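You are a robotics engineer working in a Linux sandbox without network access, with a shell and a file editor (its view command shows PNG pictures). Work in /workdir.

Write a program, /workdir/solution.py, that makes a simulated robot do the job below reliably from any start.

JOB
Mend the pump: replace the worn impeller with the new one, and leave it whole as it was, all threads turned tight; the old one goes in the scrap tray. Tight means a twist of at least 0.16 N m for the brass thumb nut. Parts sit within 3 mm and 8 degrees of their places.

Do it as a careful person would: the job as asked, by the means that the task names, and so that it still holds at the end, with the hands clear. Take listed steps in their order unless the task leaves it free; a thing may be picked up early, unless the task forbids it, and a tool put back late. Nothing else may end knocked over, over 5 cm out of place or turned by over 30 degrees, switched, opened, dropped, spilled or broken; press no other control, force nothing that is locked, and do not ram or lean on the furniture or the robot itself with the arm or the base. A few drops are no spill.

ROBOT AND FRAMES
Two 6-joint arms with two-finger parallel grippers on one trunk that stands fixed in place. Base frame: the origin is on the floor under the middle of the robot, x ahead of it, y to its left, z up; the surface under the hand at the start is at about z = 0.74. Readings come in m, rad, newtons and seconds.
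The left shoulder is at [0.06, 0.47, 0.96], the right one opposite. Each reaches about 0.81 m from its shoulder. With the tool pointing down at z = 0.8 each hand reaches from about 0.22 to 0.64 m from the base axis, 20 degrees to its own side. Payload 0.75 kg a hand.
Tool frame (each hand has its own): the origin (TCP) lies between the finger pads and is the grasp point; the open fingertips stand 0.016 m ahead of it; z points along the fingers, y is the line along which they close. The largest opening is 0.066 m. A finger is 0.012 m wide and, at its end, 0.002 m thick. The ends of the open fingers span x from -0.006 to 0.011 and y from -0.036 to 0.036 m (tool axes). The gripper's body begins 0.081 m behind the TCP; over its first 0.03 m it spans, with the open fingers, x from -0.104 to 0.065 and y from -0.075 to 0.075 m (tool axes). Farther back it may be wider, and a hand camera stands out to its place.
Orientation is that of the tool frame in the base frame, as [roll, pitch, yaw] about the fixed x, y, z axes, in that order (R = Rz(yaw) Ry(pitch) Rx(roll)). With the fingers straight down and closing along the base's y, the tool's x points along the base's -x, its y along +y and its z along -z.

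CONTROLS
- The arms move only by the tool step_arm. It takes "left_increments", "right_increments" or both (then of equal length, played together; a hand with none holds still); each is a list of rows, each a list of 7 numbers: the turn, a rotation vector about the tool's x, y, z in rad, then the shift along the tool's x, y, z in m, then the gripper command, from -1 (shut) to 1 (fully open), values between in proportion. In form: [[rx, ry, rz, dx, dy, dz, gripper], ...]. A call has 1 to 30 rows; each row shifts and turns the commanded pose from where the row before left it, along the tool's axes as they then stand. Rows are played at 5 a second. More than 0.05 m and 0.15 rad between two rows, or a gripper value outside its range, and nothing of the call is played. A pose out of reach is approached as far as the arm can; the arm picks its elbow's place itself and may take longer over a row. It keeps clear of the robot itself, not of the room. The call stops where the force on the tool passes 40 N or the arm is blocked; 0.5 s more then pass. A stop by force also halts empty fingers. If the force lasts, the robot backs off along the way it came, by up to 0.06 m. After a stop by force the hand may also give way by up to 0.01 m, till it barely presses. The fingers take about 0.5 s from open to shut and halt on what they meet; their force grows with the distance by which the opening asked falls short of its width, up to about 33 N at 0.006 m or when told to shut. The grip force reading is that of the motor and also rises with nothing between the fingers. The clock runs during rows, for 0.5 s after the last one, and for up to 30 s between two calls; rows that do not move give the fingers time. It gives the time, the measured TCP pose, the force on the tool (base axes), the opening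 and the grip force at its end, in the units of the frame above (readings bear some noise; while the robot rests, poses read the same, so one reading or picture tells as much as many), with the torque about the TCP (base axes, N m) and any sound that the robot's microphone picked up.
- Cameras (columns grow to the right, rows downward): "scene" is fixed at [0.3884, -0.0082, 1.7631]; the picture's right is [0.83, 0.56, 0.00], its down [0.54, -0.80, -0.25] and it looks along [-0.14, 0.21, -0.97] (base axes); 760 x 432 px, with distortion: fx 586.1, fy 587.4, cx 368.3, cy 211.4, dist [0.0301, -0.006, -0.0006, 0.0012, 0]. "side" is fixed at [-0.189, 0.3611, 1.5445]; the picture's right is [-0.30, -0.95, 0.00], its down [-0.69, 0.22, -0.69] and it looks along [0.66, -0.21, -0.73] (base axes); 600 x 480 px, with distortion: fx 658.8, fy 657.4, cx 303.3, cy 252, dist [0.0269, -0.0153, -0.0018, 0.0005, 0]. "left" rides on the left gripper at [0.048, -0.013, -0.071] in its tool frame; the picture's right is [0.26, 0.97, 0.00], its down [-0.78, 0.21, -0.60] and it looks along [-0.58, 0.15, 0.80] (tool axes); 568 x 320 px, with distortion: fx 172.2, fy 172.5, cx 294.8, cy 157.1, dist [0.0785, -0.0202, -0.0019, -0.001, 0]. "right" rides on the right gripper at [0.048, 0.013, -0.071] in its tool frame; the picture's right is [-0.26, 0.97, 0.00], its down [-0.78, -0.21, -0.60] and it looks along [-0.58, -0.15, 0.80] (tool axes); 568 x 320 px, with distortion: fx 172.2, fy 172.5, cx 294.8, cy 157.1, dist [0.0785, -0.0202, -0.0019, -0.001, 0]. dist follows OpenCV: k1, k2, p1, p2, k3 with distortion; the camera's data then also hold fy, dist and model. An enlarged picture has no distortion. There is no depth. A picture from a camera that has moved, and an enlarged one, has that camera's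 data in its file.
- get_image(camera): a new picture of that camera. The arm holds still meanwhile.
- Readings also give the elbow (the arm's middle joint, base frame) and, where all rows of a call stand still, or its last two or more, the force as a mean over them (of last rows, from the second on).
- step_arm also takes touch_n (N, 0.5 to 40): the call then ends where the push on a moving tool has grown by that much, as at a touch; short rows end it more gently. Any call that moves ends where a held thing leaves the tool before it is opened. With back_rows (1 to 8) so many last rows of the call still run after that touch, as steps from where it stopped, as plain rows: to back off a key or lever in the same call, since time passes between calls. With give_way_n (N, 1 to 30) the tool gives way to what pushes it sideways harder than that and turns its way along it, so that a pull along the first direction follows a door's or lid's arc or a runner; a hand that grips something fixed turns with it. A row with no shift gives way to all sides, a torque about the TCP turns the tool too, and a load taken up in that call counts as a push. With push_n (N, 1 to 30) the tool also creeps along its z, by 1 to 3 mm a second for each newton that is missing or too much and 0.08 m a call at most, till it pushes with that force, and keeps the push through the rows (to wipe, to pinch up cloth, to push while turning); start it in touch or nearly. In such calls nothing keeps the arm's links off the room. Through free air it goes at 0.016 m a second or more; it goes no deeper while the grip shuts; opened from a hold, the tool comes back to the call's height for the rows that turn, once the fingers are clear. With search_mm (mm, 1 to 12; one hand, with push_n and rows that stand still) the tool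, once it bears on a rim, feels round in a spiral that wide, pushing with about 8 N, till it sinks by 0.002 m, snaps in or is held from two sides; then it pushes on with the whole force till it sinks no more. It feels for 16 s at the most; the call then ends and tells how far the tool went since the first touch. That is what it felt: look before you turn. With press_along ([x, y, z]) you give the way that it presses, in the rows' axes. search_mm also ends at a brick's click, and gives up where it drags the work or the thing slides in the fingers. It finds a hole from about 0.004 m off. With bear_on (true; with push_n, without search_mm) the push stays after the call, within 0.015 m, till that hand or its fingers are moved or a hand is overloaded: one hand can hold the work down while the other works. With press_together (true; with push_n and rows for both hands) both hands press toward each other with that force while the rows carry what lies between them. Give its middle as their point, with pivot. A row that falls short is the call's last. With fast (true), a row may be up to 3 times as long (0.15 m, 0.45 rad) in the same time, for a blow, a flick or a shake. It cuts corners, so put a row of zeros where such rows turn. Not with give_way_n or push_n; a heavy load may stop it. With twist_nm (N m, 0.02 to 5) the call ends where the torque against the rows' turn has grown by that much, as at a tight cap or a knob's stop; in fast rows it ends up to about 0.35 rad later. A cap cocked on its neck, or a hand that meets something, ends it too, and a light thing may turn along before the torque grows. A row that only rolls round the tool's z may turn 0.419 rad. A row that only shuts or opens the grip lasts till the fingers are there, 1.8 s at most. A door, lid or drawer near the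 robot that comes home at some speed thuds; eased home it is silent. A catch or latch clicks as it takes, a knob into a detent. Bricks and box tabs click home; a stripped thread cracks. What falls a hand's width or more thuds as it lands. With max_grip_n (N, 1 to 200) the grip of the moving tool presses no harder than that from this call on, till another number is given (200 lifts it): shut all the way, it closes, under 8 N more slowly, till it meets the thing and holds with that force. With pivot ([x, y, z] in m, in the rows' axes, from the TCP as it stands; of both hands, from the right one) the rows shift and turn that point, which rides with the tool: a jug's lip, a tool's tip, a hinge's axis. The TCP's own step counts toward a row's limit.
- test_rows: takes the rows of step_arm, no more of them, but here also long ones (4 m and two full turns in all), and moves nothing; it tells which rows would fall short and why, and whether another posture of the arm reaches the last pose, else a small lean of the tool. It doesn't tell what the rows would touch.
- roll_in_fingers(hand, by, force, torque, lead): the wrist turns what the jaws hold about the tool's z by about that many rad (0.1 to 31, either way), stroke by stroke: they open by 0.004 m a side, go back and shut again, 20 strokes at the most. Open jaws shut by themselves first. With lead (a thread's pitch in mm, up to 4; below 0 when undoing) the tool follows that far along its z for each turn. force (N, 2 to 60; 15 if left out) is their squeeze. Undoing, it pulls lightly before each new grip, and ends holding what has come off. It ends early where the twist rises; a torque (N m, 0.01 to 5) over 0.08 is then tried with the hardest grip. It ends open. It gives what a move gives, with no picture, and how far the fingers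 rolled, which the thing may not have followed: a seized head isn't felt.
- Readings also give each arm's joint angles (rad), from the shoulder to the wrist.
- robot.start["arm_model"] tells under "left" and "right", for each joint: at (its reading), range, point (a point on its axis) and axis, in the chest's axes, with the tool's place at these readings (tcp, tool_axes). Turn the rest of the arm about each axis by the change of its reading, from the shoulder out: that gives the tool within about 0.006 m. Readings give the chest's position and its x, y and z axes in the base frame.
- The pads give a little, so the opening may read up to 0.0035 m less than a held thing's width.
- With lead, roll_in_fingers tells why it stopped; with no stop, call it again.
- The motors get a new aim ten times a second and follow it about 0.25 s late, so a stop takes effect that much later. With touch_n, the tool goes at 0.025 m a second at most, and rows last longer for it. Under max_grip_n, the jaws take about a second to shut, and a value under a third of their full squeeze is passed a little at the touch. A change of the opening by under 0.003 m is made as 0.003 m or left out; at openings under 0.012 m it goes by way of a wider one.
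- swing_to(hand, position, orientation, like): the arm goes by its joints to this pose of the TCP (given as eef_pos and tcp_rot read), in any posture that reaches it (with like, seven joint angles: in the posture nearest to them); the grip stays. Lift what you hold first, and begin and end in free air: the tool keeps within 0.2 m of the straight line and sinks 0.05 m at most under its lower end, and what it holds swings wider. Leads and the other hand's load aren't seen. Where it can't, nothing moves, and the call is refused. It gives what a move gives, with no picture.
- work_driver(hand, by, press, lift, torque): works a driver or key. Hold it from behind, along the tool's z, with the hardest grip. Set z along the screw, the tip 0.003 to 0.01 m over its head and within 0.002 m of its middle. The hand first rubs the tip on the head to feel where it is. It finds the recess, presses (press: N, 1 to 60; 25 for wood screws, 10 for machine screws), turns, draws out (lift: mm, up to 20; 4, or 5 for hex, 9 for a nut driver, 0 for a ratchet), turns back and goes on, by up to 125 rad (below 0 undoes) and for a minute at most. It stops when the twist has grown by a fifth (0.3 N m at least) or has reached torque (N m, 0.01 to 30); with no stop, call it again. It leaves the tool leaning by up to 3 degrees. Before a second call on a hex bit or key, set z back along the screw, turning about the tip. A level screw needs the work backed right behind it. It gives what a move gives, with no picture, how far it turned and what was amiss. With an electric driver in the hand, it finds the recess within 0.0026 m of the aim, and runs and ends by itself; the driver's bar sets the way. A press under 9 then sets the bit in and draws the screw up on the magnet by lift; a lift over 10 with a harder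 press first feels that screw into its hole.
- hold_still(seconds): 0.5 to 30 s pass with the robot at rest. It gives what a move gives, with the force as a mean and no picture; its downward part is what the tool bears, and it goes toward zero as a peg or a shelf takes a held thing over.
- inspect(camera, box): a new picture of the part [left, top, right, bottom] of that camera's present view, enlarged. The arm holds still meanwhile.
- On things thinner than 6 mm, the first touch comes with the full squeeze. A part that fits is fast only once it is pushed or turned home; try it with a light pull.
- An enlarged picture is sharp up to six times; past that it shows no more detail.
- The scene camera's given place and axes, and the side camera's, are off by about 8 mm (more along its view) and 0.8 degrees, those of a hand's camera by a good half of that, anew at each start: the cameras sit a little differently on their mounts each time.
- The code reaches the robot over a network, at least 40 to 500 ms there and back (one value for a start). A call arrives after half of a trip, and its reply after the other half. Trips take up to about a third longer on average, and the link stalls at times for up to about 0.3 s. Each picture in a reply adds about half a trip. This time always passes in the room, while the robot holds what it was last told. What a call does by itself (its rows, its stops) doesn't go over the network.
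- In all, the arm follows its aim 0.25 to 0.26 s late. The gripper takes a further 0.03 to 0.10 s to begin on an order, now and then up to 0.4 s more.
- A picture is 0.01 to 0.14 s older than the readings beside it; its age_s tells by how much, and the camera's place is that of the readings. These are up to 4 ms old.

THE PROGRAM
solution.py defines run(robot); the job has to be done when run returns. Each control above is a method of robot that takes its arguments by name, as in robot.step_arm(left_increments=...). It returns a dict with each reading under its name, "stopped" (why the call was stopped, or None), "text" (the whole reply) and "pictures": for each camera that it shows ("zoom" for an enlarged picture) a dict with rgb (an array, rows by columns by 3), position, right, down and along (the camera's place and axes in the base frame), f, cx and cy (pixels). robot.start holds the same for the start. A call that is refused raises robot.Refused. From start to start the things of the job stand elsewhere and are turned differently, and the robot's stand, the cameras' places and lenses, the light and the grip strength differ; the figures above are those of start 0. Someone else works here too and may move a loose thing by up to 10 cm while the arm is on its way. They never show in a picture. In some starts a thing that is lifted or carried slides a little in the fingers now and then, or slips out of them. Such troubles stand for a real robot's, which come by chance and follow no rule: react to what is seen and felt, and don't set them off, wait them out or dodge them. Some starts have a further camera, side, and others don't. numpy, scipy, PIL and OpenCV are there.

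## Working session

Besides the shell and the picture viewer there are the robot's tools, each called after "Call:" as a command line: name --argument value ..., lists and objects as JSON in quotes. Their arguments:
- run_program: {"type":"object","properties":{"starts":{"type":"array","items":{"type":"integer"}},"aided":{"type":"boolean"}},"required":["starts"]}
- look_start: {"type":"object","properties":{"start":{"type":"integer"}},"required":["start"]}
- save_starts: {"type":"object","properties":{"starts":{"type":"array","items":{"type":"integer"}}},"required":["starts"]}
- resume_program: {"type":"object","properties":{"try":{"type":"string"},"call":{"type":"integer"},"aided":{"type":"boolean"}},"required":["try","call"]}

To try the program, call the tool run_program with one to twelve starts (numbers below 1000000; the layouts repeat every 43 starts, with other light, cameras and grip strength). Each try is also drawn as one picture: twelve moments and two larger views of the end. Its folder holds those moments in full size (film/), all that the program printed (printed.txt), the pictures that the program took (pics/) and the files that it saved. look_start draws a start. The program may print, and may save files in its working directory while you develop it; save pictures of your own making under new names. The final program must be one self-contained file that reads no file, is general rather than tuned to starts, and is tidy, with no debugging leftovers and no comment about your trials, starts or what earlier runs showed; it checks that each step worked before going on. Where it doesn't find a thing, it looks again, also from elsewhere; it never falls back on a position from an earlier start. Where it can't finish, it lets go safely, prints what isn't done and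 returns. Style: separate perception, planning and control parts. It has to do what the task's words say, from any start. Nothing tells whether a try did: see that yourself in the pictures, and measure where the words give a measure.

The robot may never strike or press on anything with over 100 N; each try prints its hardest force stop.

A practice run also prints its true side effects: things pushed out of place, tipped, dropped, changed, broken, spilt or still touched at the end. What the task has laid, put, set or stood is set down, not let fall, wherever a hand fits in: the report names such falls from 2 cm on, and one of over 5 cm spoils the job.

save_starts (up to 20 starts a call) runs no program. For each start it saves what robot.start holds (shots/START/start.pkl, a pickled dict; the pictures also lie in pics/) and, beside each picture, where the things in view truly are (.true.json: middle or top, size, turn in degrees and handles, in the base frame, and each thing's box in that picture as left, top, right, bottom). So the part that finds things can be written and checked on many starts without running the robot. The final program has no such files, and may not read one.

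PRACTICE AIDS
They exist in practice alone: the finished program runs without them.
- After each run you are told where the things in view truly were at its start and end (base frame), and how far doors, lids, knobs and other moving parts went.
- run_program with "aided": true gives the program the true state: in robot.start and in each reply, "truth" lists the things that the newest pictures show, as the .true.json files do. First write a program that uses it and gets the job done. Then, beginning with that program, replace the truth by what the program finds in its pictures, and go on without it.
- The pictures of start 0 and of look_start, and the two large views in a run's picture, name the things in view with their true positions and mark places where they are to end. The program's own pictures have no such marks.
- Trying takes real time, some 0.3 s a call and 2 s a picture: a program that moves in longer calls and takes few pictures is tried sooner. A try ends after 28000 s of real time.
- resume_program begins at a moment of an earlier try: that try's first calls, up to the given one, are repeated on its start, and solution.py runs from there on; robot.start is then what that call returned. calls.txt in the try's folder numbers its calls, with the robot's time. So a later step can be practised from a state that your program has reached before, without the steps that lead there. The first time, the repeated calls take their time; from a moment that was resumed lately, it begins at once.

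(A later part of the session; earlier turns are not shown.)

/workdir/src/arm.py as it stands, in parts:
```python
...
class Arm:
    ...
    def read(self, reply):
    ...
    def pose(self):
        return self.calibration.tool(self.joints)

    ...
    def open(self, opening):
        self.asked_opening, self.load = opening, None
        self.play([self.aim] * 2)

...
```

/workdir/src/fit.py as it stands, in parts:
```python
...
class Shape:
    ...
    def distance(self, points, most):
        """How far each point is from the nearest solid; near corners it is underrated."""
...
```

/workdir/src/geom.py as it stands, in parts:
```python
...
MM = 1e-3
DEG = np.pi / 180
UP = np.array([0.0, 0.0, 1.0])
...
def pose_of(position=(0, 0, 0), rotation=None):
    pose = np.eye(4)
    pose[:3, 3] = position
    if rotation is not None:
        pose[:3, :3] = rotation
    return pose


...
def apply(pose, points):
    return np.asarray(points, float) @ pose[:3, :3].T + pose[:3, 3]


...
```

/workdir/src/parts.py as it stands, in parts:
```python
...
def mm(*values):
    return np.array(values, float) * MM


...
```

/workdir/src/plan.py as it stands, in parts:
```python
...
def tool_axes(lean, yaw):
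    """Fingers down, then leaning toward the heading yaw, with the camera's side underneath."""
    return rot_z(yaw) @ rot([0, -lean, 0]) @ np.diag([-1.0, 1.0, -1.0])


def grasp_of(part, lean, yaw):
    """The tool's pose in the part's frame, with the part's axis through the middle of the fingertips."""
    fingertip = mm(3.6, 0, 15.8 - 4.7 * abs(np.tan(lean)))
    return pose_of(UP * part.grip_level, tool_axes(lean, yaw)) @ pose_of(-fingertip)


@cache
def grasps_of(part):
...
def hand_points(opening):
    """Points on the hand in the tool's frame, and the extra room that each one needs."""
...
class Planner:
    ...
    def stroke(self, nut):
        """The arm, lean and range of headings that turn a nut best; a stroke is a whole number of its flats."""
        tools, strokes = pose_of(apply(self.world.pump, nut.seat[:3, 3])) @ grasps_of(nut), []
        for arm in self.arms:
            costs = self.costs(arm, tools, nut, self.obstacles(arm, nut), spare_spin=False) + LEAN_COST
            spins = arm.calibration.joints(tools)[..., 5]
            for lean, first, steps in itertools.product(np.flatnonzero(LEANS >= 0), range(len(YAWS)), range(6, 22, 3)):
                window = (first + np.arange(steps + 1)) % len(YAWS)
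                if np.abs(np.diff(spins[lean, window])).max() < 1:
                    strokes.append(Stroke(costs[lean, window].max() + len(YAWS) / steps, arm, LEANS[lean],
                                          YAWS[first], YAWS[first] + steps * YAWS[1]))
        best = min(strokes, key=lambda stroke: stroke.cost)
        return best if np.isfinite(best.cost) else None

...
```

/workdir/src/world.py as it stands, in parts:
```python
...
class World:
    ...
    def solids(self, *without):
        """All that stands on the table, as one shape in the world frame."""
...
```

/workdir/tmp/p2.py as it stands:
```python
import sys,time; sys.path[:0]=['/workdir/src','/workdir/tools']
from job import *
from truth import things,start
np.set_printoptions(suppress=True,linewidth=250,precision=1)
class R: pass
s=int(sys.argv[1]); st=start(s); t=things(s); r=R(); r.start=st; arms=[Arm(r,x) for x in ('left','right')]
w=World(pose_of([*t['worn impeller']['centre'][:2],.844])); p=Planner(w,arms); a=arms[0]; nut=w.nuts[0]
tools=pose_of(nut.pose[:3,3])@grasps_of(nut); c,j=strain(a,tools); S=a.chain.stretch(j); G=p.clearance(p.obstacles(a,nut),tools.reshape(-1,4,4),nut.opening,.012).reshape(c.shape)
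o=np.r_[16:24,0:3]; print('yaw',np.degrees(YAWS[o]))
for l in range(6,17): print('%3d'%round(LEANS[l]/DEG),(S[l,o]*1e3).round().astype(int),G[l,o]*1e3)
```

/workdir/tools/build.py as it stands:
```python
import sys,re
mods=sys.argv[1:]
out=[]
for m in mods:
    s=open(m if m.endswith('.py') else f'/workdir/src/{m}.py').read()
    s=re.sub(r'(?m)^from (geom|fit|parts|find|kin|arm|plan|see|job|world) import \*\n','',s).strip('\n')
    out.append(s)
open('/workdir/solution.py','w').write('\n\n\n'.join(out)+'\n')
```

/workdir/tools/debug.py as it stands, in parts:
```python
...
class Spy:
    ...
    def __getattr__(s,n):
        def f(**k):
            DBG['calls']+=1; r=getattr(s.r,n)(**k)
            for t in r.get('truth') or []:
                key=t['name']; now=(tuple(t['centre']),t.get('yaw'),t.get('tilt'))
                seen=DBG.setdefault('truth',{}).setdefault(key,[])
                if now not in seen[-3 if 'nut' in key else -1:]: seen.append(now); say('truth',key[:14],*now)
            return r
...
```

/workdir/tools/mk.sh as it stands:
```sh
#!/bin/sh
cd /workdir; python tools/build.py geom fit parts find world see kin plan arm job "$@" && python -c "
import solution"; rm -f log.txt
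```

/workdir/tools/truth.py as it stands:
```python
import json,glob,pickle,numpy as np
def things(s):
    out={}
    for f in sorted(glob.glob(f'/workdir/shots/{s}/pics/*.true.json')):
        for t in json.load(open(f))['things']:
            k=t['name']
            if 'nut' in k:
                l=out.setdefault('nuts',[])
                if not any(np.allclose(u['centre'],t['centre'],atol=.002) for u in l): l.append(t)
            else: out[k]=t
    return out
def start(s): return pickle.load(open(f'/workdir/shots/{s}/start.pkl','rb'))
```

```bash
cd /workdir; python - <<'E'
s=open('src/plan.py').read()
i=s.index('def grasp_of'); j=s.index('@cache')
s=s[:i]+'''def grasp_of(part, lean, yaw):
    """The tool's pose in the part's frame: the axis crosses the middle of the pads, whose tips end at the grip level."""
    above_tips = 5.5 * MM * np.cos(lean) + 4.8 * MM * abs(np.sin(lean))
    return pose_of(UP * (part.grip_level + above_tips), tool_axes(lean, yaw)) @ pose_of(-mm(3.5, 0, 10.3))


'''+s[j:]
s=s.replace("range(6, 22, 3)","range(3, 22, 3)")
open('src/plan.py','w').write(s)
E
python tmp/p2.py 5; (python tmp/p1.py $(seq 0 2 42) > tmp/o1.txt &  python tmp/p1.py $(seq 1 2 42) > tmp/o2.txt; wait); sort -n tmp/o1.txt tmp/o2.txt | sed 's/ | / /g; s/@[-0-9]*,[-0-9]*/@/g' | cut -c1-260
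```

```text
yaw [240. 255. 270. 285. 300. 315. 330. 345.   0.  15.  30.]
  0 [606 606 606 606 606 606 606 606 606 606 606] [ 3.7  3.5  3.7  3.5  3.7  4.1  6.5 10.3 12.  10.3  6.5]
  5 [606 606 606 606 606 606 606 606 606 606 606] [ 4.5  4.1  3.7  3.6  3.8  4.1  6.9 10.7 12.  10.7  6.9]
 10 [606 606 606 606 606 606 606 606 606 606 606] [ 5.3  4.   3.7  3.6  3.8  4.2  7.3 11.1 12.  11.1  7.3]
 15 [606 606 606 599 594 593 596 602 606 606 606] [ 5.4  4.   3.7  3.6  3.8  4.3  7.8 11.6 12.  11.6  7.8]
 20 [606 606 594 583 577 575 579 587 599 606 606] [ 5.   3.9  3.6  3.6  3.5  4.6  8.3 12.  12.  12.   8.3]
 25 [606 599 581 567 559 557 562 573 588 606 606] [ 4.6  3.9  3.6  3.6  2.   4.4  7.1 11.1 12.  11.1  7.1]
 30 [606 591 569 552 542 539 545 558 578 601 606] [ 4.3  3.8  3.6  3.7  1.   2.7  4.5  8.7 10.8  8.7  4.5]
 35 [606 583 557 537 525 522 529 545 567 595 606] [4.2 3.8 3.6 3.7 0.4 0.7 2.9 5.  7.5 5.  2.9]
 40 [606 576 546 523 509 506 514 532 558 589 606] [ 4.1  3.8  3.6  3.7 -1.5 -1.5  0.2  0.7  4.2  0.7  0.2]
 45 [606 569 536 510 494 491 500 520 549 584 606] [ 4.1  3.7  3.6  3.8 -3.7 -6.8 -6.8 -6.8  1.6 -6.8 -6.8]
 50 [604 563 527 498 480 476 486 509 541 580 606] [  4.    3.7   3.6   3.8  -3.5  -8.1 -12.7  -9.5  -0.6  -9.5 -12.7]
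0 Sl0/315 2.3 n1:l-10 4.5@ Sl0/315 2.2 n2:l0 4.5@ Sl0/315 2.2 n3:l0 4.6@ cr:l5 8.2@ wr:l20 0.9 nr:l10 0.5 cr:l5 0.0 n1:l-10 0.2 n2:l0 0.0 n3:l0 0.0 6s
1 Sl0/315 2.3 n1:l5 4.5@ Sl0/315 2.2 n2:l0 4.6@ Sl0/315 2.2 n3:l-5 4.9@ cr:l0 7.0@ wr:r45 5.4 nr:l5 0.8 cr:l0 0.0 n1:l5 0.1 n2:l0 0.0 n3:l-5 0.2 9s
2 Sl20/135 5.2 n1:l15 5.0@ Sl0/315 2.2 n2:l5 4.4@ Sl5/180 4.1 n3:l15 4.9@ cr:l10 5.0@ wr:r40 4.1 nr:r20 6.1@ nr:l20 1.2 cr:l10 0.2 n1:l15 0.7 n2:l5 0.0 n3:l15 0.5 8s
3 Sr20/135 5.4 n1:r15 5.0@ Sr20/135 4.7 n2:r15 5.0@ Sr0/315 2.2 n3:r5 4.6@ cr:l25 6.2@ wr:r10 0.3 nr:l30 2.0 cr:l25 1.6 n1:r15 0.7 n2:r15 0.6 n3:r5 0.1 8s
4 Sl25/90 7.1 n1:r25 5.8@ Sl0/315 2.7 n2:l15 5.1@ Sr0/315 2.7 n3:r10 4.5@ cr:l20 5.6@ wr:r15 0.9 nr:l20 1.0 cr:l20 0.7 n1:r25 1.5 n2:l15 0.6 n3:r10 0.2 8s
5 Sl25/45 13.2 n1:r30 6.8@ Sl15/135 4.8 n2:l15 4.8@ Sr15/135 4.8 n3:r15 4.8@ cr:l25 6.5@ wr:r20 1.6 nr:l25 1.5 cr:l25 1.4 n1:r30 2.5 n2:l15 0.4 n3:r15 0.4 7s
6 Sl20/135 5.2 n1:l15 5.0@ Sl0/315 2.2 n2:l5 4.4@ Sl5/180 4.1 n3:l15 4.9@ cr:l10 4.9@ wr:r40 4.1 nr:l10 0.4 cr:l10 0.2 n1:l15 0.7 n2:l5 0.0 n3:l15 0.5 10s
7 Sl0/315 3.0 n1:l15 4.7@ Sl0/315 2.2 n2:l5 4.5@ Sl0/315 2.6 n3:l10 4.9@ cr:l5 5.4@ wr:r35 3.2 nr:l0 0.1 cr:l5 0.0 n1:l15 0.4 n2:l5 0.0 n3:l10 0.3 12s
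8 Sl0/315 2.3 n1:l5 4.5@ Sl0/315 2.2 n2:l0 4.6@ Sl0/315 2.2 n3:l-5 5.1@ cr:l0 4.8@ wr:r45 5.4 nr:l5 0.2 cr:l0 0.0 n1:l5 0.1 n2:l0 0.0 n3:l-5 0.2 10s
9 Sl25/90 7.1 n1:r25 5.8@ Sl0/315 2.7 n2:l10 4.5@ Sr0/315 2.7 n3:r10 4.5@ cr:r20 6.1@ wr:r15 0.9 nr:l15 0.9 cr:r20 0.8 n1:r25 1.5 n2:l10 0.2 n3:r10 0.2 11s
11 Sl25/90 7.1 n1:r25 5.8@ Sl0/315 2.7 n2:l10 5.1@ Sr0/315 2.7 n3:r10 4.5@ cr:l20 5.6@ wr:r15 0.9 nr:l15 0.9 cr:l20 0.8 n1:r25 1.5 n2:l10 0.2 n3:r10 0.2 7s
13 Sl0/315 3.2 n1:l15 4.7@ Sl0/315 2.2 n2:l10 4.5@ Sl0/315 2.5 n3:l5 4.6@ cr:l5 4.7@ wr:l15 5.2@ wr:r15 0.6 nr:l0 0.1 cr:l5 0.0 n1:l15 0.4 n2:l10 0.2 n3:l5 0.1 10s
15 Sl20/135 5.4 n1:l15 5.0@ Sl0/315 2.2 n2:l0 4.4@ Sl20/135 4.7 n3:r15 4.9@ cr:l10 5.9@ wr:r25 1.8 nr:l10 0.3 cr:l10 0.2 n1:l15 0.7 n2:l0 0.0 n3:r15 0.6 6s
17 Sr20/135 5.4 n1:r15 5.1@ Sr20/135 4.7 n2:r15 5.1@ Sr0/315 2.2 n3:r5 4.9@ cr:l25 6.3@ wr:r10 0.3 nr:r10 0.3 cr:l25 1.6 n1:r15 0.7 n2:r15 0.6 n3:r5 0.0 7s
19 Sl20/135 5.4 n1:l20 5.2@ Sl0/315 2.2 n2:l0 4.5@ Sl20/135 4.7 n3:r15 4.9@ cr:l10 5.4@ wr:r25 1.8 nr:l10 0.3 cr:l10 0.2 n1:l20 0.8 n2:l0 0.0 n3:r15 0.6 9s
21 Sl25/90 7.1 n1:r25 5.8@ Sl0/315 2.7 n2:l10 5.3@ Sr0/315 2.7 n3:r10 4.5@ cr:l20 5.5@ wr:r15 0.9 nr:l10 2.4 cr:l20 0.7 n1:r25 1.5 n2:l10 0.2 n3:r10 0.2 7s
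23 Sr20/135 5.4 n1:r15 5.0@ Sr20/135 4.7 n2:r15 5.0@ Sr0/315 2.2 n3:r0 4.4@ cr:l25 6.8@ wr:r10 0.3 nr:l25 1.8 cr:l25 1.7 n1:r15 0.7 n2:r15 0.6 n3:r0 0.0 7s
25 Sl0/315 2.3 n1:l5 4.5@ Sl0/315 2.2 n2:l0 4.7@ Sl0/315 2.2 n3:l10 5.1@ cr:l0 4.7@ wr:r45 5.4 nr:l0 0.1 cr:l0 0.0 n1:l5 0.1 n2:l0 0.0 n3:l10 0.6 10s
27 Sr25/45 13.2 n1:l30 6.9@ Sl15/135 4.8 n2:l15 4.9@ Sr15/135 4.8 n3:r15 4.8@ cr:l25 6.2@ wr:r20 1.6 nr:l25 1.5 cr:l25 1.3 n1:l30 2.6 n2:l15 0.4 n3:r15 0.4 9s
29 Sr20/135 5.4 n1:r15 5.0@ Sr20/135 4.7 n2:l15 4.9@ Sr0/315 2.2 n3:r0 4.4@ cr:r15 5.6@ wr:r10 0.3 nr:r10 2.0 cr:r15 0.5 n1:r15 0.7 n2:l15 0.6 n3:r0 0.0 8s
31 Sl20/90 6.2 n1:l20 5.0@ Sl0/315 2.2 n2:l0 4.4@ Sl5/180 3.8 n3:l15 4.9@ cr:l10 5.0@ wr:l10 5.1@ wr:r10 0.2 nr:l10 0.3 cr:l10 0.2 n1:l20 0.8 n2:l0 0.0 n3:l15 0.5 10s
33 Sl20/135 5.2 n1:l20 5.0@ Sl0/315 2.2 n2:l0 4.4@ Sl5/180 4.1 n3:l15 4.9@ cr:l10 5.4@ wr:r40 4.1 nr:l10 0.3 cr:l10 0.2 n1:l20 0.7 n2:l0 0.0 n3:l15 0.5 7s
35 Sl0/315 2.3 n1:l5 4.5@ Sl0/315 2.2 n2:l5 4.7@ Sl0/315 2.2 n3:l5 4.7@ cr:l0 4.8@ wr:r45 5.4 nr:l10 0.4 cr:l0 0.0 n1:l5 0.1 n2:l5 0.5 n3:l5 0.0 9s
37 Sl20/135 5.2 n1:l20 5.0@ Sl0/315 2.2 n2:l5 4.5@ Sl5/180 4.1 n3:l15 4.9@ cr:l10 4.9@ wr:r40 4.1 nr:l10 0.3 cr:l10 0.2 n1:l20 0.7 n2:l5 0.1 n3:l15 0.5 8s
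39 Sl20/135 5.4 n1:l15 5.5@ Sl0/315 2.2 n2:l0 4.8@ Sl20/135 4.7 n3:r15 4.9@ cr:l10 5.2@ wr:r25 1.8 nr:l10 0.3 cr:l10 0.2 n1:l15 0.7 n2:l0 0.0 n3:r15 0.6 5s
41 Sl25/90 7.1 n1:l25 5.6@ Sl0/315 2.6 n2:l10 4.9@ Sr25/90 6.2 n3:r20 5.4@ cr:l15 5.4@ wr:r30 2.6 nr:l15 0.7 cr:l15 0.6 n1:l25 1.3 n2:l10 0.4 n3:r20 1.1 9sTraceback (most recent call last):
  File "/workdir/tmp/p1.py", line 32, in <module>
    for s in map(int,sys.argv[1:]): sim(s)
                                    ~~~^^^
  File "/workdir/tmp/p1.py", line 9, in sim
    yaw=(t['worn impeller']['yaw']+90)*DEG; w=World(pose_of([*t['worn impeller']['centre'][:2],.844],rot_z(yaw)))
         ~^^^^^^^^^^^^^^^^^
KeyError: 'worn impeller'
```

```bash
cd /workdir; tools/mk.sh tools/debug.py
```

```text
(no output)
```

Call:
run_program --starts '[7]' --aided true

```text
start 7: the program ran to its end; ended at 5 s after 1 calls; force stops 0; side effects: none; picture: runs/021_start7/film.png
truly, at the start (base frame, m): new impeller middle [0.43, 0.262, 0.754], turned -102.0 degrees; black pump cover middle [0.374, 0.1, 0.872], turned -90.0 degrees; brass thumb nut middle [0.431, 0.1, 0.868], turned -90.0 degrees; brass thumb nut middle [0.357, 0.147, 0.868], turned -90.0 degrees; brass thumb nut middle [0.357, 0.053, 0.868], turned -90.0 degrees; worn impeller middle [0.379, 0.1, 0.861], turned -90.0 degrees; pump scrap top [0.389, -0.2, 0.744], turned -90.0 degrees; scrap tray middle [0.389, -0.2, 0.757], turned -90.0 degrees
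truly, at the end (base frame, m): new impeller middle [0.43, 0.262, 0.754], turned -102.0 degrees; black pump cover middle [0.374, 0.1, 0.872], turned -90.0 degrees; brass thumb nut middle [0.431, 0.1, 0.868], turned -90.0 degrees; brass thumb nut middle [0.357, 0.147, 0.868], turned -90.0 degrees; brass thumb nut middle [0.357, 0.053, 0.868], turned -90.0 degrees; worn impeller middle [0.379, 0.1, 0.861], turned -90.0 degrees; pump scrap top [0.389, -0.2, 0.744], turned -90.0 degrees; scrap tray middle [0.389, -0.2, 0.757], turned -90.0 degrees
d = self.follow(path, free)
  File "solution.py", line 1221, in follow
    stopped = self.play(aims + aims[-1:] * 2, **options)
  File "solution.py", line 1782, in play
    r=_play(a,aims,**o); p=a.reply
  File "solution.py", line 1203, in play
    self.read(self.robot.step_arm(**{self.side + "_increments": batch.tolist()}, **options))
              ~~~~~~~~~~~~~~~~~~~^^^^^^^^^^^^^^^^^^^^^^^^^^^^^^^^^^^^^^^^^^^^^^^^^^^^^^^^^^
  File "solution.py", line 1794, in f
    key=t['name']; now=(tuple(t['centre']),t.get('yaw'),t.get('tilt'))
                              ~^^^^^^^^^^
KeyError: 'centre'

calls 1 cpu 0
```

```bash
cd /workdir; sed -i "s/            for t in r.get('truth') or \[\]:/            for t in [t for t in r.get('truth') or [] if 'centre' in t]:/" tools/debug.py; tools/mk.sh tools/debug.py
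```

```text
(no output)
```

Call:
run_program --starts '[7]' --aided true

```text
start 7: the program ran to its end; ended at 2372 s after 1132 calls; force stops 0; side effects: none; picture: runs/022_start7/film.png
truly, at the start (base frame, m): new impeller middle [0.43, 0.262, 0.754], turned -102.0 degrees; black pump cover middle [0.374, 0.1, 0.872], turned -90.0 degrees; brass thumb nut middle [0.431, 0.1, 0.868], turned -90.0 degrees; brass thumb nut middle [0.357, 0.147, 0.868], turned -90.0 degrees; brass thumb nut middle [0.357, 0.053, 0.868], turned -90.0 degrees; worn impeller middle [0.379, 0.1, 0.861], turned -90.0 degrees; pump scrap top [0.389, -0.2, 0.744], turned -90.0 degrees; scrap tray middle [0.389, -0.2, 0.757], turned -90.0 degrees
truly, at the end (base frame, m): new impeller middle [0.379, 0.1, 0.861], turned 180.0 degrees; black pump cover middle [0.374, 0.1, 0.872], turned -90.0 degrees; brass thumb nut middle [0.431, 0.1, 0.868], turned -109.0 degrees; brass thumb nut middle [0.357, 0.147, 0.868], turned -116.0 degrees; brass thumb nut middle [0.357, 0.053, 0.868], turned -159.0 degrees; worn impeller middle [0.389, -0.198, 0.758], turned -150.0 degrees; pump scrap top [0.389, -0.2, 0.744], turned -90.0 degrees; scrap tray middle [0.389, -0.2, 0.757], turned -90.0 degrees
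calls 1132 cpu 115
```

```bash
cd /workdir; grep -v '^ *\. ' runs/022_start7/log.txt | grep -v 'swing_open\|travel\|truth' | cut -c1-150 | head -150
```

```text
> mend  #0
 > prepare  #0
  > survey_pump  #4
   > find_pump scene [380.0 0.0 844.0 y0 t0.0] 0.42 #4
    fit 0 pump sup 0.76 n 2272  [370.2 87.4 859.9 y-1 t0.3] moved [-4.3 -3.1 15.9 -0.1  0.3 -1. ]
   < find_pump [370.2 87.4 859.9 y-1 t0.3] 7s
   > find_pump side [370.2 87.4 844.0 y-1 t0.0] 0.06 #6
    fit 1 pump sup 0.79 n 2177  [387.9 97.3 837.5 y-0 t0.5] moved [ 5.6 -3.6 -6.5  0.4  0.2  0.9]
   < find_pump [387.9 97.3 837.5 y-0 t0.5] 
  < survey_pump None 10s
  > survey_table  #8
   > seek scene  leaflet [0.37  0.087 0.74 ] 0.5 #8
    fit 2 leaf sup 0.86 n 364  [655.1 28.2 742.8 y2 t0.3] moved [-1.2 -0.2  2.8  0.3 -0.2 -0.5]
   < seek [655.1 28.2 742.8 y2 t0.0] 13s
   > seek scene  scrap tray [0.37  0.087 0.74 ] 0.5 #10
    fit 3 tray sup 0.72 n 690  [374.0 -212.5 741.6 y-1 t1.5] moved [-0.5  0.   1.6  1.3  0.8 -0.7]
   < seek [374.0 -212.5 741.6 y-1 t0.0] 
   > seek scene  new impeller [0.37  0.087 0.74 ] 0.5 #12
    fit 4 imp sup 0.78 n 693 bore 0.92 [423.8 248.7 739.7 y-13 t0.2] moved [ 0.1 -0.2 -0.3  0.2  0.1 -1.4]
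    fit 5 imp sup 0.76 n 692 bore 0.40 [423.8 248.6 739.8 y32 t0.2] moved [-0.  -0.   0.1  0.   0.1  0. ]
   < seek [423.8 248.7 739.7 y-13 t0.0] 13s
  < survey_table None 28s
  > calibrate  left #16
   fit 6 fingers sup 0.91 n 362  [-0.3 -3.6 86.3 y-75 t35.9] moved [-0.  -2.1 -0.3 -0.8  0.2  0.4]
   > sight_pump  left 0.045 #24
    fit 7 pump sup 0.74 n 2115  [392.9 99.2 843.9 y-2 t4.4] moved [ 0.1  0.6 -0.1  1.8 -4.  -0.7]
   < sight_pump True 
   > sight_pump  left 0.025 #27
    fit 8 pump sup 0.75 n 1476  [371.5 87.7 844.1 y-1 t0.2] moved [ 1.2  0.3  0.1  0.  -0.2  0.3]
   < sight_pump True 
   > sight_pump  left 0.025 #31
    fit 9 pump sup 0.76 n 1756  [369.1 89.4 842.1 y-1 t0.3] moved [ 0.9 -2.2 -1.9  0.3  0.   0.1]
   < sight_pump True 
   > sight_pump  left 0.025 #34
    fit 10 pump sup 0.77 n 1581  [370.6 87.4 844.4 y-1 t0.1] moved [ 0.3 -0.   0.4  0.  -0.1  0. ]
   < sight_pump True 
   > sight_pump  left 0.025 #37
    fit 11 pump sup 0.74 n 1872  [370.0 87.0 844.2 y-1 t0.1] moved [-0.2 -0.4  0.2 -0.  -0.1  0. ]
   < sight_pump True 
   > sight_pump  left 0.025 #40
    fit 12 pump sup 0.74 n 1518  [370.1 87.0 844.8 y-1 t0.2] moved [-2.2 -0.4  0.8 -0.1 -0.1  0.4]
   < sight_pump True 
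   > sight_pump  left 0.025 #43
    fit 13 pump sup 0.71 n 1553  [368.9 87.3 843.2 y-1 t0.1] moved [ 0.7 -0.  -0.8 -0.1 -0.   0.2]
   < sight_pump True 
  < calibrate True 5s
  > calibrate  right #44
   fit 14 fingers sup 0.92 n 366  [1.7 -0.6 87.6 y-105 t36.4] moved [ 1.1 -0.5  1.2 -0.3 -0.3 -0.1]
    > stow  #50
   > sight_pump  right 0.045 #55
    fit 15 pump sup 0.73 n 2043  [385.3 94.9 840.4 y-2 t1.4] moved [ 0.   0.1 -3.6 -1.2 -0.8 -0.7]
   < sight_pump True 
   > sight_pump  right 0.025 #57
    fit 16 pump sup 0.75 n 1459  [367.9 89.2 843.6 y-0 t1.1] moved [-0.3 -0.3 -0.4 -0.7  0.9  0.5]
   < sight_pump True 
   > sight_pump  right 0.025 #60
    fit 17 pump sup 0.76 n 1794  [370.0 87.8 844.2 y-1 t0.1] moved [-0.3 -1.6  0.2  0.   0.1  0.2]
   < sight_pump True 
   > sight_pump  right 0.025 #63
    fit 18 pump sup 0.76 n 1575  [370.1 87.3 844.1 y-1 t0.2] moved [-0.1 -0.1  0.1 -0.2 -0.   0.1]
   < sight_pump True 
   > sight_pump  right 0.025 #65
    fit 19 pump sup 0.76 n 1808  [369.9 87.3 844.4 y-1 t0.2] moved [-0.3 -0.1  0.4  0.   0.2  0.1]
   < sight_pump True 
   > sight_pump  right 0.025 #68
    fit 20 pump sup 0.74 n 1701  [370.3 87.4 844.1 y-1 t0.2] moved [ 0.  -0.   0.1  0.1  0.1  0.1]
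   < sight_pump True 
   > sight_pump  right 0.025 #71
    fit 21 pump sup 0.72 n 1516  [370.0 87.5 844.3 y-1 t0.1] moved [-0.3  0.1  0.3  0.1  0.  -0.1]
   < sight_pump True 
  < calibrate True 6s
 < prepare None 49s
 > carry  cover [370.2 87.4 844.0 y-1 t0.0] 1 True #72
 < carry Carry(5.461 left [1.8 -1.8 56.5 y-45 t5.0] [330.2 367.4 740.0 y30 t0.0]) 
 > unscrew  nut 1 #72
  > reach_nut  nut 1 1 #72
   > stroke  nut 1 #72
   < stroke Stroke(2.973 left 0 2.618 8.116) 
    > stow  #73
   > locate  left nut 1 0.006 #78
    fit 22 nut sup 0.67 n 140  [422.5 86.3 852.4 y0 t0.2] moved [ 0.3 -0.2  0.4  0.  -0.2  0. ]
   > come_down  left nut 1 [-3.0 1.7 37.8 y150 t0.0] #79
    > locate  left nut 1 #83
     fit 23 nut sup 0.61 n 148  [422.9 86.1 852.7 y0 t0.4] moved [ 0.4 -0.2  0.4 -0.1 -0.4  0. ]
  < reach_nut Stroke(2.973 left 0 2.618 8.116) 
  > locate  left nut 1 #117
   fit 24 nut sup 0.62 n 148  [422.9 86.3 853.7 y-0 t0.3] moved [ 0.   0.2 -0.2 -0.2 -0.2 -0.1]
  > locate  left nut 1 #126
   fit 25 nut sup 0.60 n 148  [422.9 86.3 854.6 y0 t0.4] moved [-0.  -0.  -0.2 -0.  -0.4  0.1]
  > locate  left nut 1 #137
   fit 26 nut sup 0.58 n 148  [422.9 86.1 855.3 y0 t0.4] moved [ 0.  -0.2 -0.3 -0.1 -0.4  0. ]
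  > locate  left nut 1 #150
   fit 27 nut sup 0.57 n 146  [422.9 86.2 856.4 y-0 t0.2] moved [ 0.   0.1 -0.  -0.1 -0.2 -0. ]
  > locate  left nut 1 #160
   fit 28 nut sup 0.58 n 147  [422.8 86.1 857.1 y0 t0.4] moved [-0.1 -0.1 -0.4 -0.2 -0.3  0. ]
  > locate  left nut 1 #169
   fit 29 nut sup 0.59 n 148  [422.6 86.0 858.0 y0 t0.3] moved [-0.2 -0.1 -0.  -0.1 -0.3  0. ]
  > locate  left nut 1 #179
   fit 30 nut sup 0.59 n 146  [422.8 85.8 858.7 y0 t0.4] moved [ 0.2 -0.2  0.7 -0.1 -0.4  0. ]
 < unscrew None 4s
 > bring  nut 1 True #185
  > carry  nut 1 [422.2 86.5 858.0 y-1 t0.0] 24 True #185
  < carry Carry(4.55 left [1.4 -0.8 39.0 y-30 t10.0] [330.2 223.4 740.0 y0 t0.0]) 
  > pick  nut 1 Carry(4.55 left [1.4 -0.8 39.0 y-30 t10.0] [330.2 223.4 740.0 y0 t0.0]) #185
   > locate  left nut 1 0.018 3.142 #187
    fit 31 nut sup 0.74 n 149  [422.2 85.8 858.0 y-0 t0.2] moved [ 0.9 -0.  -0.7  0.1  0.2 -0. ]
   > come_down  left nut 1 [1.4 -0.8 39.0 y-30 t10.0] #188
    > locate  left nut 1 #192
     fit 32 nut sup 0.67 n 165  [421.8 85.9 858.7 y-0 t0.2] moved [-0.4  0.1  0.6 -0.   0.2 -0. ]
   fit 33 nut sup 0.65 n 138  [422.7 85.0 895.6 y-0 t1.2] moved [ 0.1  0.6  0.1  1.4 -0.1  0. ]
  < pick True 
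  > deliver  left Carry(4.55 left [1.4 -0.8 39.0 y-30 t10.0] [330.2 223.4 740.0 y0 t0.0]) #197
   > landing  left  #197
   < landing [330.2 223.4 740.0 y0 t0.0] 
   > set_down  left [330.2 223.4 740.0 y0 t0.0] #197
    fit 34 nut sup 0.63 n 139  [330.0 223.8 769.3 y0 t0.2] moved [-0.1 -0.  -0.  -0.1  0.2  0. ]
    > lower  left [330.2 223.4 740.0 y0 t0.0] #202
    < lower 0.0003824 
    > release  left #207
     > locate  left nut 1 0.006 #210
      fit 35 nut sup 0.65 n 150  [332.7 220.9 740.8 y-1 t0.3] moved [-0.3 -0.2  0.4  0.1  0.3  0. ]
  < deliver False 
 < bring None 4s
 > unscrew  nut 2 #211
  > reach_nut  nut 2 1 #211
   > stroke  nut 2 #211
   < stroke Stroke(2.249 left 0 2.618 8.116) 
   > locate  left nut 2 0.006 #214
    fit 36 nut sup 0.66 n 129  [349.0 134.7 851.3 y-0 t0.2] moved [-0.  -0.2 -0.7 -0.1 -0.1 -0. ]
   > come_down  left nut 2 [-3.0 1.7 37.8 y150 t0.0] #215
    > locate  left nut 2 #219
     fit 37 nut sup 0.57 n 145  [349.9 134.6 852.3 y0 t0.5] moved [ 0.8 -0.1  1.  -0.2 -0.4  0. ]
  < reach_nut Stroke(2.249 left 0 2.618 8.116) 
  > locate  left nut 2 #251
   fit 38 nut sup 0.60 n 147  [349.7 134.8 853.3 y0 t0.4] moved [-0.1  0.2 -0.1 -0.  -0.4  0. ]
  > locate  left nut 2 #261
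   fit 39 nut sup 0.60 n 148  [349.9 134.6 854.4 y0 t0.3] moved [ 0.2 -0.2  0.  -0.1 -0.3  0. ]
  > locate  left nut 2 #271
   fit 40 nut sup 0.57 n 146  [349.9 134.8 854.7 y0 t0.5] moved [-0.   0.2 -0.8 -0.  -0.5  0.1]
  > locate  left nut 2 #281
   fit 41 nut sup 0.59 n 147  [349.6 134.8 855.6 y0 t0.6] moved [-0.2 -0.  -0.2  0.1 -0.6  0.1]
  > locate  left nut 2 #291
   fit 42 nut sup 0.57 n 146  [349.7 134.7 856.8 y0 t0.5] moved [ 0.  -0.1  0.1  0.1 -0.5  0.2]
  > locate  left nut 2 #301
   fit 43 nut sup 0.57 n 146  [349.7 134.7 857.5 y0 t0.5] moved [ 0.  -0.  -0.4 -0.  -0.5  0.1]
  > locate  left nut 2 #311
   fit 44 nut sup 0.58 n 148  [349.3 134.9 858.1 y0 t0.5] moved [-0.4  0.2  0.1 -0.  -0.5  0.1]
 < unscrew None 3s
 > bring  nut 2 True #317
  > carry  nut 2 [349.1 134.9 858.0 y-1 t0.0] 24 True #317
```

View /workdir/runs/022_start7/film.png

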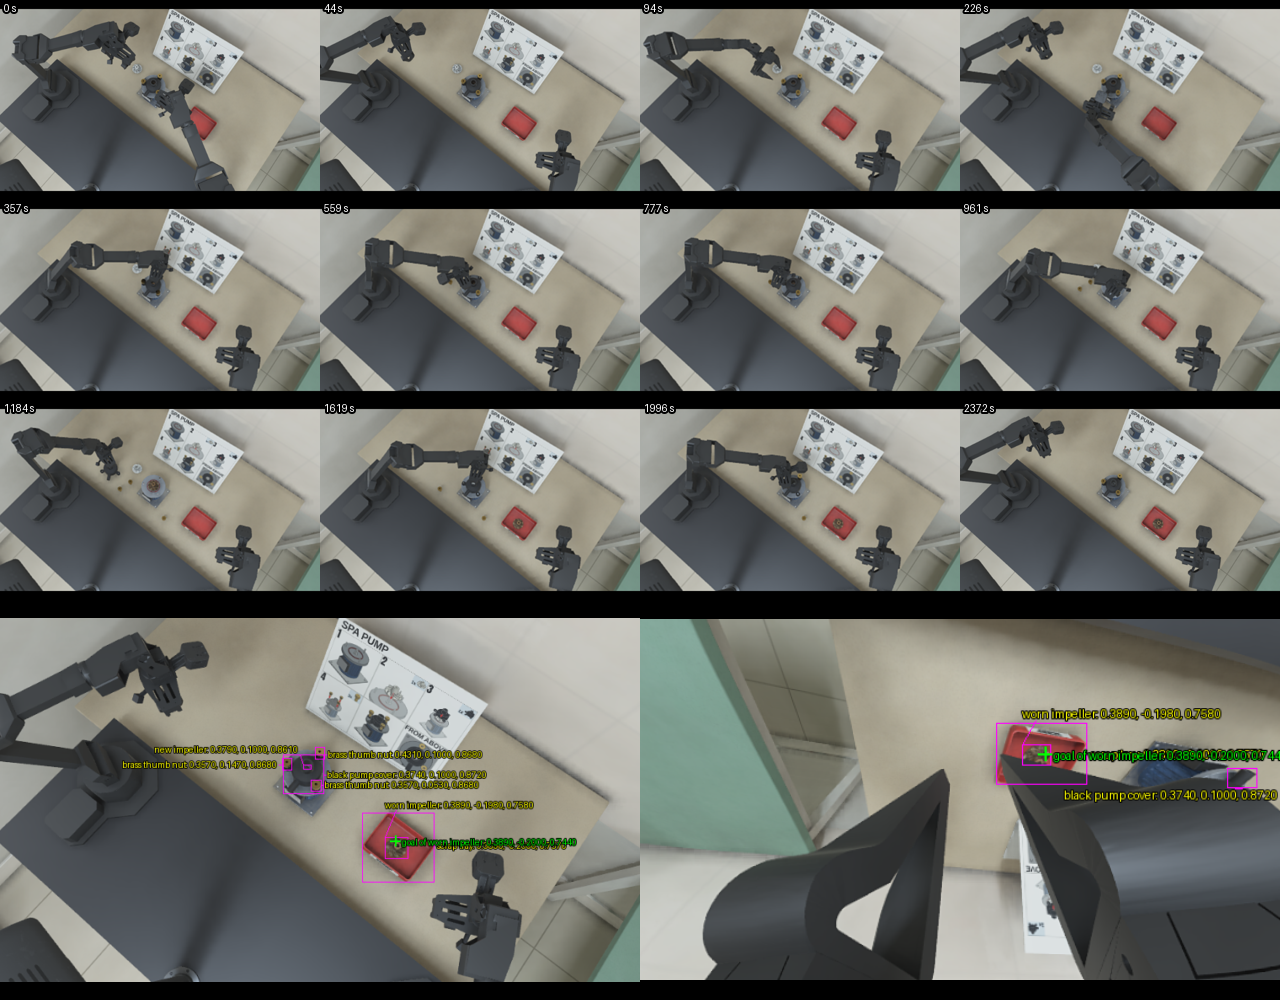

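```bash
cd /workdir; L=runs/022_start7/log.txt; n=$(grep -n '> bring  cover True' $L | cut -d: -f1); tail -n +$n $L | grep -v '^ *\. ' | grep -v 'swing_open\|travel\|truth\|landing\|> locate\|come_down\|> carry\|> deliver\|> release\|> lower\|> pick\|< pick\|< deliver' | sed 's/^ *//' | cut -c1-120 | head -110; grep -n -A9 'STOP' $L | cut -c1-150 | grep -v truth | head -60
```

```text
> bring  cover True #493
< carry Carry(5.461 left [1.8 -1.8 56.5 y-45 t5.0] [330.2 367.4 740.0 y30 t0.0]) 
fit 64 cover sup 0.72 n 823  [370.1 87.3 843.8 y-1 t0.3] moved [-0.1 -0.  -0.2  0.3  0.1  0.1]
< locate None 6s
fit 65 cover sup 0.72 n 564  [370.1 87.3 843.5 y-1 t0.4] moved [ 0.  -0.  -0.3  0.3  0.2  0.1]
fit 66 cover sup 0.74 n 604  [369.7 87.3 878.1 y-1 t0.3] moved [ 0.3 -0.   0.1  0.  -0.2 -0.1]
> set_down  left [330.2 367.4 740.0 y30 t0.0] #510
fit 67 cover sup 0.75 n 605  [331.4 368.1 769.0 y30 t0.2] moved [ 0.  -0.   0.1 -0.1 -0.  -0.1]
< lower -0.0001593 
fit 68 cover sup 0.73 n 854  [332.0 366.5 740.3 y30 t0.2] moved [ 0.4 -0.   0.4  0.2  0.1 -0. ]
< bring None 8s
> bring  worn impeller #524
< carry Carry(3.267 right [-1.5 -2.6 34.7 y60 t35.0] None) 
> stow  #525
fit 69 imp sup 0.69 n 589 bore 0.84 [370.2 87.1 847.4 y-0 t0.2] moved [-0.1 -0.3  0.4  0.1 -0.1  0.6]
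fit 70 imp sup 0.67 n 590 bore 0.36 [370.2 87.0 847.4 y45 t0.2] moved [-0.  -0.   0.1  0.  -0.   0. ]
fit 71 imp sup 0.62 n 558 bore 0.76 [370.0 87.3 847.3 y-0 t0.2] moved [-0.2  0.2 -0.1 -0.1  0.1 -0.1]
fit 72 imp sup 0.66 n 508 bore 0.71 [368.9 87.3 884.2 y-1 t0.9] moved [ 0.3  0.3 -0.1 -0.4 -0.1 -0.4]
fit 73 tray sup 0.55 n 235  [373.0 -212.3 739.1 y-1 t0.2] moved [-1.  -1.3 -2.5  0.1 -0.1  1.1]
> set_down  right [373.0 -212.3 743.1 y-61 t0.0] #551
fit 74 imp sup 0.69 n 504 bore 0.81 [372.4 -210.4 772.4 y-60 t0.5] moved [ 0.   0.1  0.   0.1 -0.3  0.4]
< lower 0.000367 
fit 75 imp sup 0.75 n 555 bore 0.86 [375.5 -210.1 743.8 y-60 t0.1] moved [-0.2  0.1  0.2  0.  -0.1  0.1]
> is_home  worn impeller #565
< is_home True 
< bring None 3s
> look_at_shaft  #565
> measure_shaft right  #567
fit 76 pump sup 0.75 n 948  [370.0 87.3 844.0 y-1 t0.1] moved [-0.2 -0.1 -0.  -0.   0.1  0.1]
fit 77 shaft sup 0.49 n 158  [370.1 87.2 844.1 y-65 t0.1] moved [  0.1  -0.1   0.1  -0.    0.  -19. ]
fit 78 shaft sup 0.49 n 161  [370.1 87.2 844.0 y-10 t0.2] moved [ 0.1 -0.1  0.   0.1  0.1 25.7]
fit 79 shaft sup 0.75 n 157  [370.1 87.3 844.0 y-2 t0.1] moved [ 0.1  0.  -0.   0.  -0.  24.2]
fit 80 shaft sup 0.75 n 157  [370.1 87.3 844.0 y-1 t0.1] moved [ 0.1  0.  -0.   0.  -0.  14.4]
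fit 81 shaft sup 0.76 n 157  [370.1 87.3 844.0 y-1 t0.1] moved [ 0.1  0.  -0.   0.  -0.   4.7]
fit 82 shaft sup 0.76 n 157  [370.1 87.4 844.0 y-1 t0.1] moved [ 0.1  0.  -0.   0.  -0.  -5. ]
fit 83 shaft sup 0.76 n 156  [370.1 87.4 844.0 y-0 t0.0] moved [  0.1   0.   -0.   -0.   -0.1 -14.7]
fit 84 shaft sup 0.76 n 156  [370.1 87.4 844.0 y-0 t0.0] moved [  0.1   0.   -0.   -0.   -0.1 -24.4]
fit 85 shaft sup 0.53 n 157  [370.2 87.3 844.0 y20 t0.1] moved [  0.2  -0.    0.   -0.1   0.  -13.7]
< measure_shaft [0.0 0.0 0.0 y0 t0.0] 
> bring  new impeller #569
< carry Carry(0.05901 left [3.5 0.0 32.8 y0 t0.0] None) 
> stow  #570
fit 86 imp sup 0.78 n 644 bore 0.91 [424.8 248.0 741.0 y-12 t0.2] moved [-0.5 -0.7  1.3 -0.1 -0.2  0.2]
fit 87 imp sup 0.76 n 644 bore 0.33 [424.8 248.0 741.1 y33 t0.2] moved [-0.  0.  0.  0. -0.  0.]
fit 88 imp sup 0.73 n 546 bore 0.87 [424.8 248.2 741.0 y-12 t0.1] moved [-0.   0.2 -0.   0.1 -0.1 -0. ]
fit 89 imp sup 0.73 n 459 bore 0.82 [425.2 246.5 777.6 y-13 t0.2] moved [ 0.3 -0.3  0.1  0.1 -0.2  0. ]
> slide_on  left [370.2 87.4 847.0 y-91 t0.0] #586
fit 90 imp sup 0.72 n 458 bore 0.66 [369.9 89.3 889.5 y-91 t0.6] moved [ 0.   0.1 -0.1  0.1 -0.1  0. ]
fit 91 imp sup 0.74 n 459 bore 0.74 [370.0 86.9 869.3 y-90 t0.2] moved [ 0.   0.   0.1 -0.1 -0.   0. ]
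fit 92 pump sup 0.81 n 535  [370.2 87.3 843.9 y-1 t0.2] moved [-0.1 -0.  -0.1  0.1  0.1 -0.2]
fit 93 imp sup 0.74 n 459 bore 0.72 [370.1 86.8 869.3 y-90 t0.3] moved [ 0. -0.  0. -0. -0.  0.]
fit 94 pump sup 0.79 n 534  [370.1 87.3 843.9 y-1 t0.1] moved [-0.1 -0.1 -0.1  0.1  0.1 -0.2]
< lower 0.0006184 
fit 95 imp sup 0.77 n 635 bore 0.87 [370.3 87.5 848.5 y-90 t0.3] moved [-0.   0.6  0.6 -0.2 -0.2  0.3]
> is_home  new impeller #621
< is_home True 
< bring None 3s
> bring  cover #621
< carry Carry(0.04 left [1.8 -1.8 56.5 y-45 t5.0] None) 
fit 96 cover sup 0.73 n 890  [332.2 366.6 740.2 y30 t0.3] moved [ 0.2  0.1 -0.2  0.2  0.2 -0. ]
< locate None 6s
fit 97 cover sup 0.76 n 625  [332.5 366.6 740.0 y30 t0.2] moved [ 0.2  0.  -0.1  0.1  0.1 -0. ]
fit 98 cover sup 0.75 n 601  [332.1 366.4 776.6 y30 t0.1] moved [-0.2  0.3 -0.1 -0.  -0.1  0.3]
> slide_on  left [370.2 87.4 844.0 y-1 t0.0] #640
fit 99 cover sup 0.73 n 600  [368.9 90.7 883.9 y-1 t0.8] moved [-0.  0. -0.  0.  0.  0.]
fit 100 cover sup 0.72 n 600  [371.3 87.6 867.4 y-1 t0.6] moved [ 0.   0.   0.   0.1 -0.   0. ]
fit 101 pump sup 0.81 n 111  [370.1 87.1 844.0 y-1 t0.0] moved [-0.1 -0.2  0.  -0.   0.   0. ]
fit 102 cover sup 0.73 n 600  [370.5 87.2 867.0 y-1 t0.2] moved [-0.  -0.   0.  -0.1  0.1 -0. ]
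fit 103 pump sup 0.81 n 115  [369.8 87.3 843.8 y-1 t0.0] moved [-0.5 -0.1 -0.2 -0.   0.   0. ]
fit 104 cover sup 0.73 n 600  [369.5 87.1 867.5 y-1 t0.2] moved [ 0.  -0.   0.  -0.1 -0.1 -0. ]
fit 105 pump sup 0.81 n 118  [369.9 87.4 844.1 y-1 t0.1] moved [-0.3  0.   0.1  0.   0.1  0. ]
< lower -0.0005598 
fit 106 cover sup 0.68 n 795  [370.3 87.3 843.8 y-1 t0.2] moved [-0.2  0.3  0.1  0.2  0.  -0.1]
> is_home  cover #703
< is_home True 
< bring None 10s
> bring  nut 1 #703
< carry Carry(0.2112 left [1.4 -0.8 39.0 y-30 t10.0] None) 
fit 107 nut sup 0.73 n 148  [332.7 220.7 740.8 y-1 t0.2] moved [-0.  -0.2 -0.  -0.   0.2 -0. ]
fit 108 nut sup 0.63 n 166  [332.2 221.0 741.0 y-1 t0.2] moved [-0.5  0.2  0.2 -0.   0.2  0. ]
fit 109 nut sup 0.66 n 138  [331.3 219.2 775.9 y-1 t0.5] moved [ 0.6 -0.4 -0.5 -0.2  0.4  0. ]
> slide_on  left [422.2 86.5 858.0 y14 t0.0] #717
fit 110 nut sup 0.68 n 137  [421.3 86.9 886.8 y14 t0.3] moved [ 0.2 -0.  -0.2  0.   0.1  0. ]
fit 111 nut sup 0.68 n 138  [421.5 87.5 865.1 y14 t0.7] moved [ 0.2  0.1 -0.2  0.3 -0.1 -0. ]
fit 112 pump sup 0.76 n 508  [370.1 87.1 843.9 y-1 t0.2] moved [-0.1 -0.2 -0.1  0.1  0.1 -0. ]
fit 113 nut sup 0.69 n 135  [422.5 85.7 865.3 y14 t0.4] moved [-0.   0.   0.   0.   0.1 -0. ]
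fit 114 pump sup 0.76 n 500  [370.2 86.9 844.1 y-1 t0.2] moved [-0.1 -0.4  0.1  0.1  0.2  0. ]
< lower 0.0003077 
fit 115 nut sup 0.68 n 152  [421.5 86.3 858.5 y14 t0.2] moved [-0.4 -0.   0.1  0.   0.2  0. ]
> is_home  nut 1 #745
< is_home True 
> screw_on  nut 1 #745
> reach_nut  nut 1 -1 #745
> stroke  nut 1 #745
< stroke Stroke(2.925 left 0 2.618 8.116) 
fit 116 nut sup 0.64 n 138  [422.4 86.3 857.7 y-0 t0.4] moved [-0.5  0.  -0.8 -0.2 -0.3 -0. ]
fit 117 nut sup 0.54 n 146  [422.4 85.7 858.4 y0 t0.3] moved [-0.  -0.6  0.7 -0.  -0.3  0.1]
< reach_nut Stroke(2.925 left 0 2.618 8.116) 
fit 118 nut sup 0.55 n 146  [422.4 86.0 857.3 y0 t0.6] moved [ 0.   0.3  0.  -0.2 -0.6  0.1]
fit 119 nut sup 0.56 n 146  [422.5 86.0 856.5 y0 t0.6] moved [ 0.1  0.   0.3 -0.2 -0.6  0.1]
fit 120 nut sup 0.55 n 147  [422.3 85.7 855.9 y0 t0.4] moved [-0.2 -0.2  0.5 -0.  -0.4  0. ]
fit 121 nut sup 0.55 n 146  [422.3 85.8 854.9 y0 t0.4] moved [-0.   0.1  0.1 -0.1 -0.4  0.1]
fit 122 nut sup 0.57 n 147  [422.4 86.0 853.8 y0 t0.5] moved [ 0.1  0.1 -0.1 -0.1 -0.5  0.1]
fit 123 nut sup 0.58 n 147  [422.4 86.0 853.0 y0 t0.5] moved [ 0.1  0.   0.3 -0.  -0.5  0.1]
> tighten  Stroke(2.925 left 0 2.618 8.116) nut 1 3.195 #835
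< tighten True 
fit 124 nut sup 0.64 n 141  [422.1 86.3 852.2 y0 t0.2] moved [-0.4  0.3 -0.8  0.2  0.   0. ]
> bring  nut 2 #841
< carry Carry(0.003594 left [0.9 -3.4 37.8 y-75 t0.0] None) 
fit 125 nut sup 0.75 n 138  [266.3 240.1 738.9 y-15 t0.5] moved [ 0.2 -0.2 -0.7  0.4  0.2  0. ]
1475:  . l #835 n43 [418.7 86.1 890.3 y-176 t0.1] s0.537 F [-2  2  0] Tt -0.35 w 21.6 STOP stopped in row 16 (left hand): the torque grew by the amoun
1476-  > tighten  Stroke(2.925 left 0 2.618 8.116) nut 1 3.195 #835
1477-   . l #836 n3 [418.6 86.1 890.3 y-177 t0.1] s0.537 F [ 4 -5  2] Tt 0.25 w 21.6 
1480-   . l #837 n3 [418.8 86.2 890.2 y-178 t0.2] s0.537 F [-3  2  1] Tt 0.40 w 21.6 
1481-  < tighten True 
1482-  . l #838 n2 [418.7 86.0 890.3 y-178 t0.4] s0.537 F [0 0 1] Tt -0.22 w 21.6 
1483-  . l #839 n2 [418.7 86.0 890.3 y-177 t0.4] s0.537 F [ 3 -3  1] Tt 0.00 w 32.5 
1484-  . l #840 n7 [418.7 85.8 921.1 y-177 t0.6] s0.547 F [ 3 -3 -7] Tt 0.08 w 32.5 
--
1761:  . l #992 n43 [349.4 138.7 889.7 y87 t0.3] s0.454 F [ 4 -5  4] Tt -0.28 w 21.6 STOP stopped in row 3 (left hand): the torque grew by the amount 
1762-  > tighten  Stroke(2.197 left 0 2.618 8.116) nut 2 7.796 #992
1764-   . l #993 n3 [349.4 138.6 889.7 y87 t0.3] s0.454 F [-1  3  1] Tt 0.26 w 21.6 
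1767-   . l #994 n3 [349.5 138.7 889.6 y84 t0.2] s0.454 F [ 2 -1  0] Tt 0.39 w 21.6 
1768-  < tighten True 
1769-  . l #995 n2 [349.6 138.6 889.7 y84 t0.2] s0.454 F [ 3 -3  1] Tt -0.23 w 21.6 
--
1985:  . l #1123 n43 [344.4 43.2 890.2 y136 t0.5] s0.524 F [ 3 -4  1] Tt 0.01 w 21.6 STOP stopped in row 20 (left hand): the torque grew by the amount
1986-  > tighten  Stroke(2.61 left 0 2.356 7.854) nut 3 2.378 #1123
1989-   . l #1124 n3 [344.4 43.3 890.2 y135 t0.5] s0.524 F [-4  8  0] Tt 0.29 w 21.6 
1992-   . l #1125 n3 [344.7 43.4 890.2 y132 t0.4] s0.524 F [-5  4 -1] Tt 0.32 w 21.6 
```

```bash
cd /workdir; cat > tmp/p3.py <<'E'
import sys,time; sys.path[:0]=['/workdir/src','/workdir/tools']
from job import *
np.set_printoptions(suppress=True,linewidth=250,precision=1)
w=World(pose_of([0,0,.844])); nut=w.nuts[0]; S=w.solids(nut)
for lean in (25,30,35):
  for yaw in (285,300,315,330):
    T=pose_of(nut.pose[:3,3])@grasp_of(nut,lean*DEG,yaw*DEG); p,e=hand_points(nut.opening); d=S.distance(apply(T,p),.03)-e; i=d.argmin(); print(lean,yaw,round(d[i]*1e3,1),p[i]*1e3,e[i],(apply(T,p[i])-[0,0,.844])*1e3)
E
python tmp/p3.py
```

```text
25 285 3.6 [  8.4 -18.2  15.8] 0.0 [33.9 -2.7 30. ]
25 300 2.0 [ 10.2 -30.1 -13.8] 0.0 [17.8 -0.9 56. ]
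25 315 4.4 [ 12.5 -32.8 -19.7] 0.0 [14.  -8.5 60.4]
25 330 7.1 [ 15.7 -19.6 -19.7] 0.0 [21.6 -5.1 59.1]
30 285 3.7 [  8.4 -18.2  15.8] 0.0 [34.  -3.3 30. ]
30 300 1.0 [ 10.2 -30.1 -13.8] 0.0 [17.   0.4 54.7]
30 315 2.7 [ 12.5 -32.8 -19.7] 0.0 [12.6 -7.1 58.7]
30 330 4.5 [ 15.7 -19.6 -19.7] 0.0 [20.  -4.2 57.1]
35 285 3.7 [  8.4 -18.2  15.8] 0.0 [34.2 -3.9 29.9]
35 300 0.4 [ 10.2 -30.1 -13.8] 0.0 [16.3  1.7 53.1]
35 315 0.7 [ 12.5 -32.8 -19.7] 0.0 [11.4 -5.8 56.7]
35 330 2.9 [ 15.7 -19.6 -19.7] 0.0 [18.6 -3.4 54.8]
```

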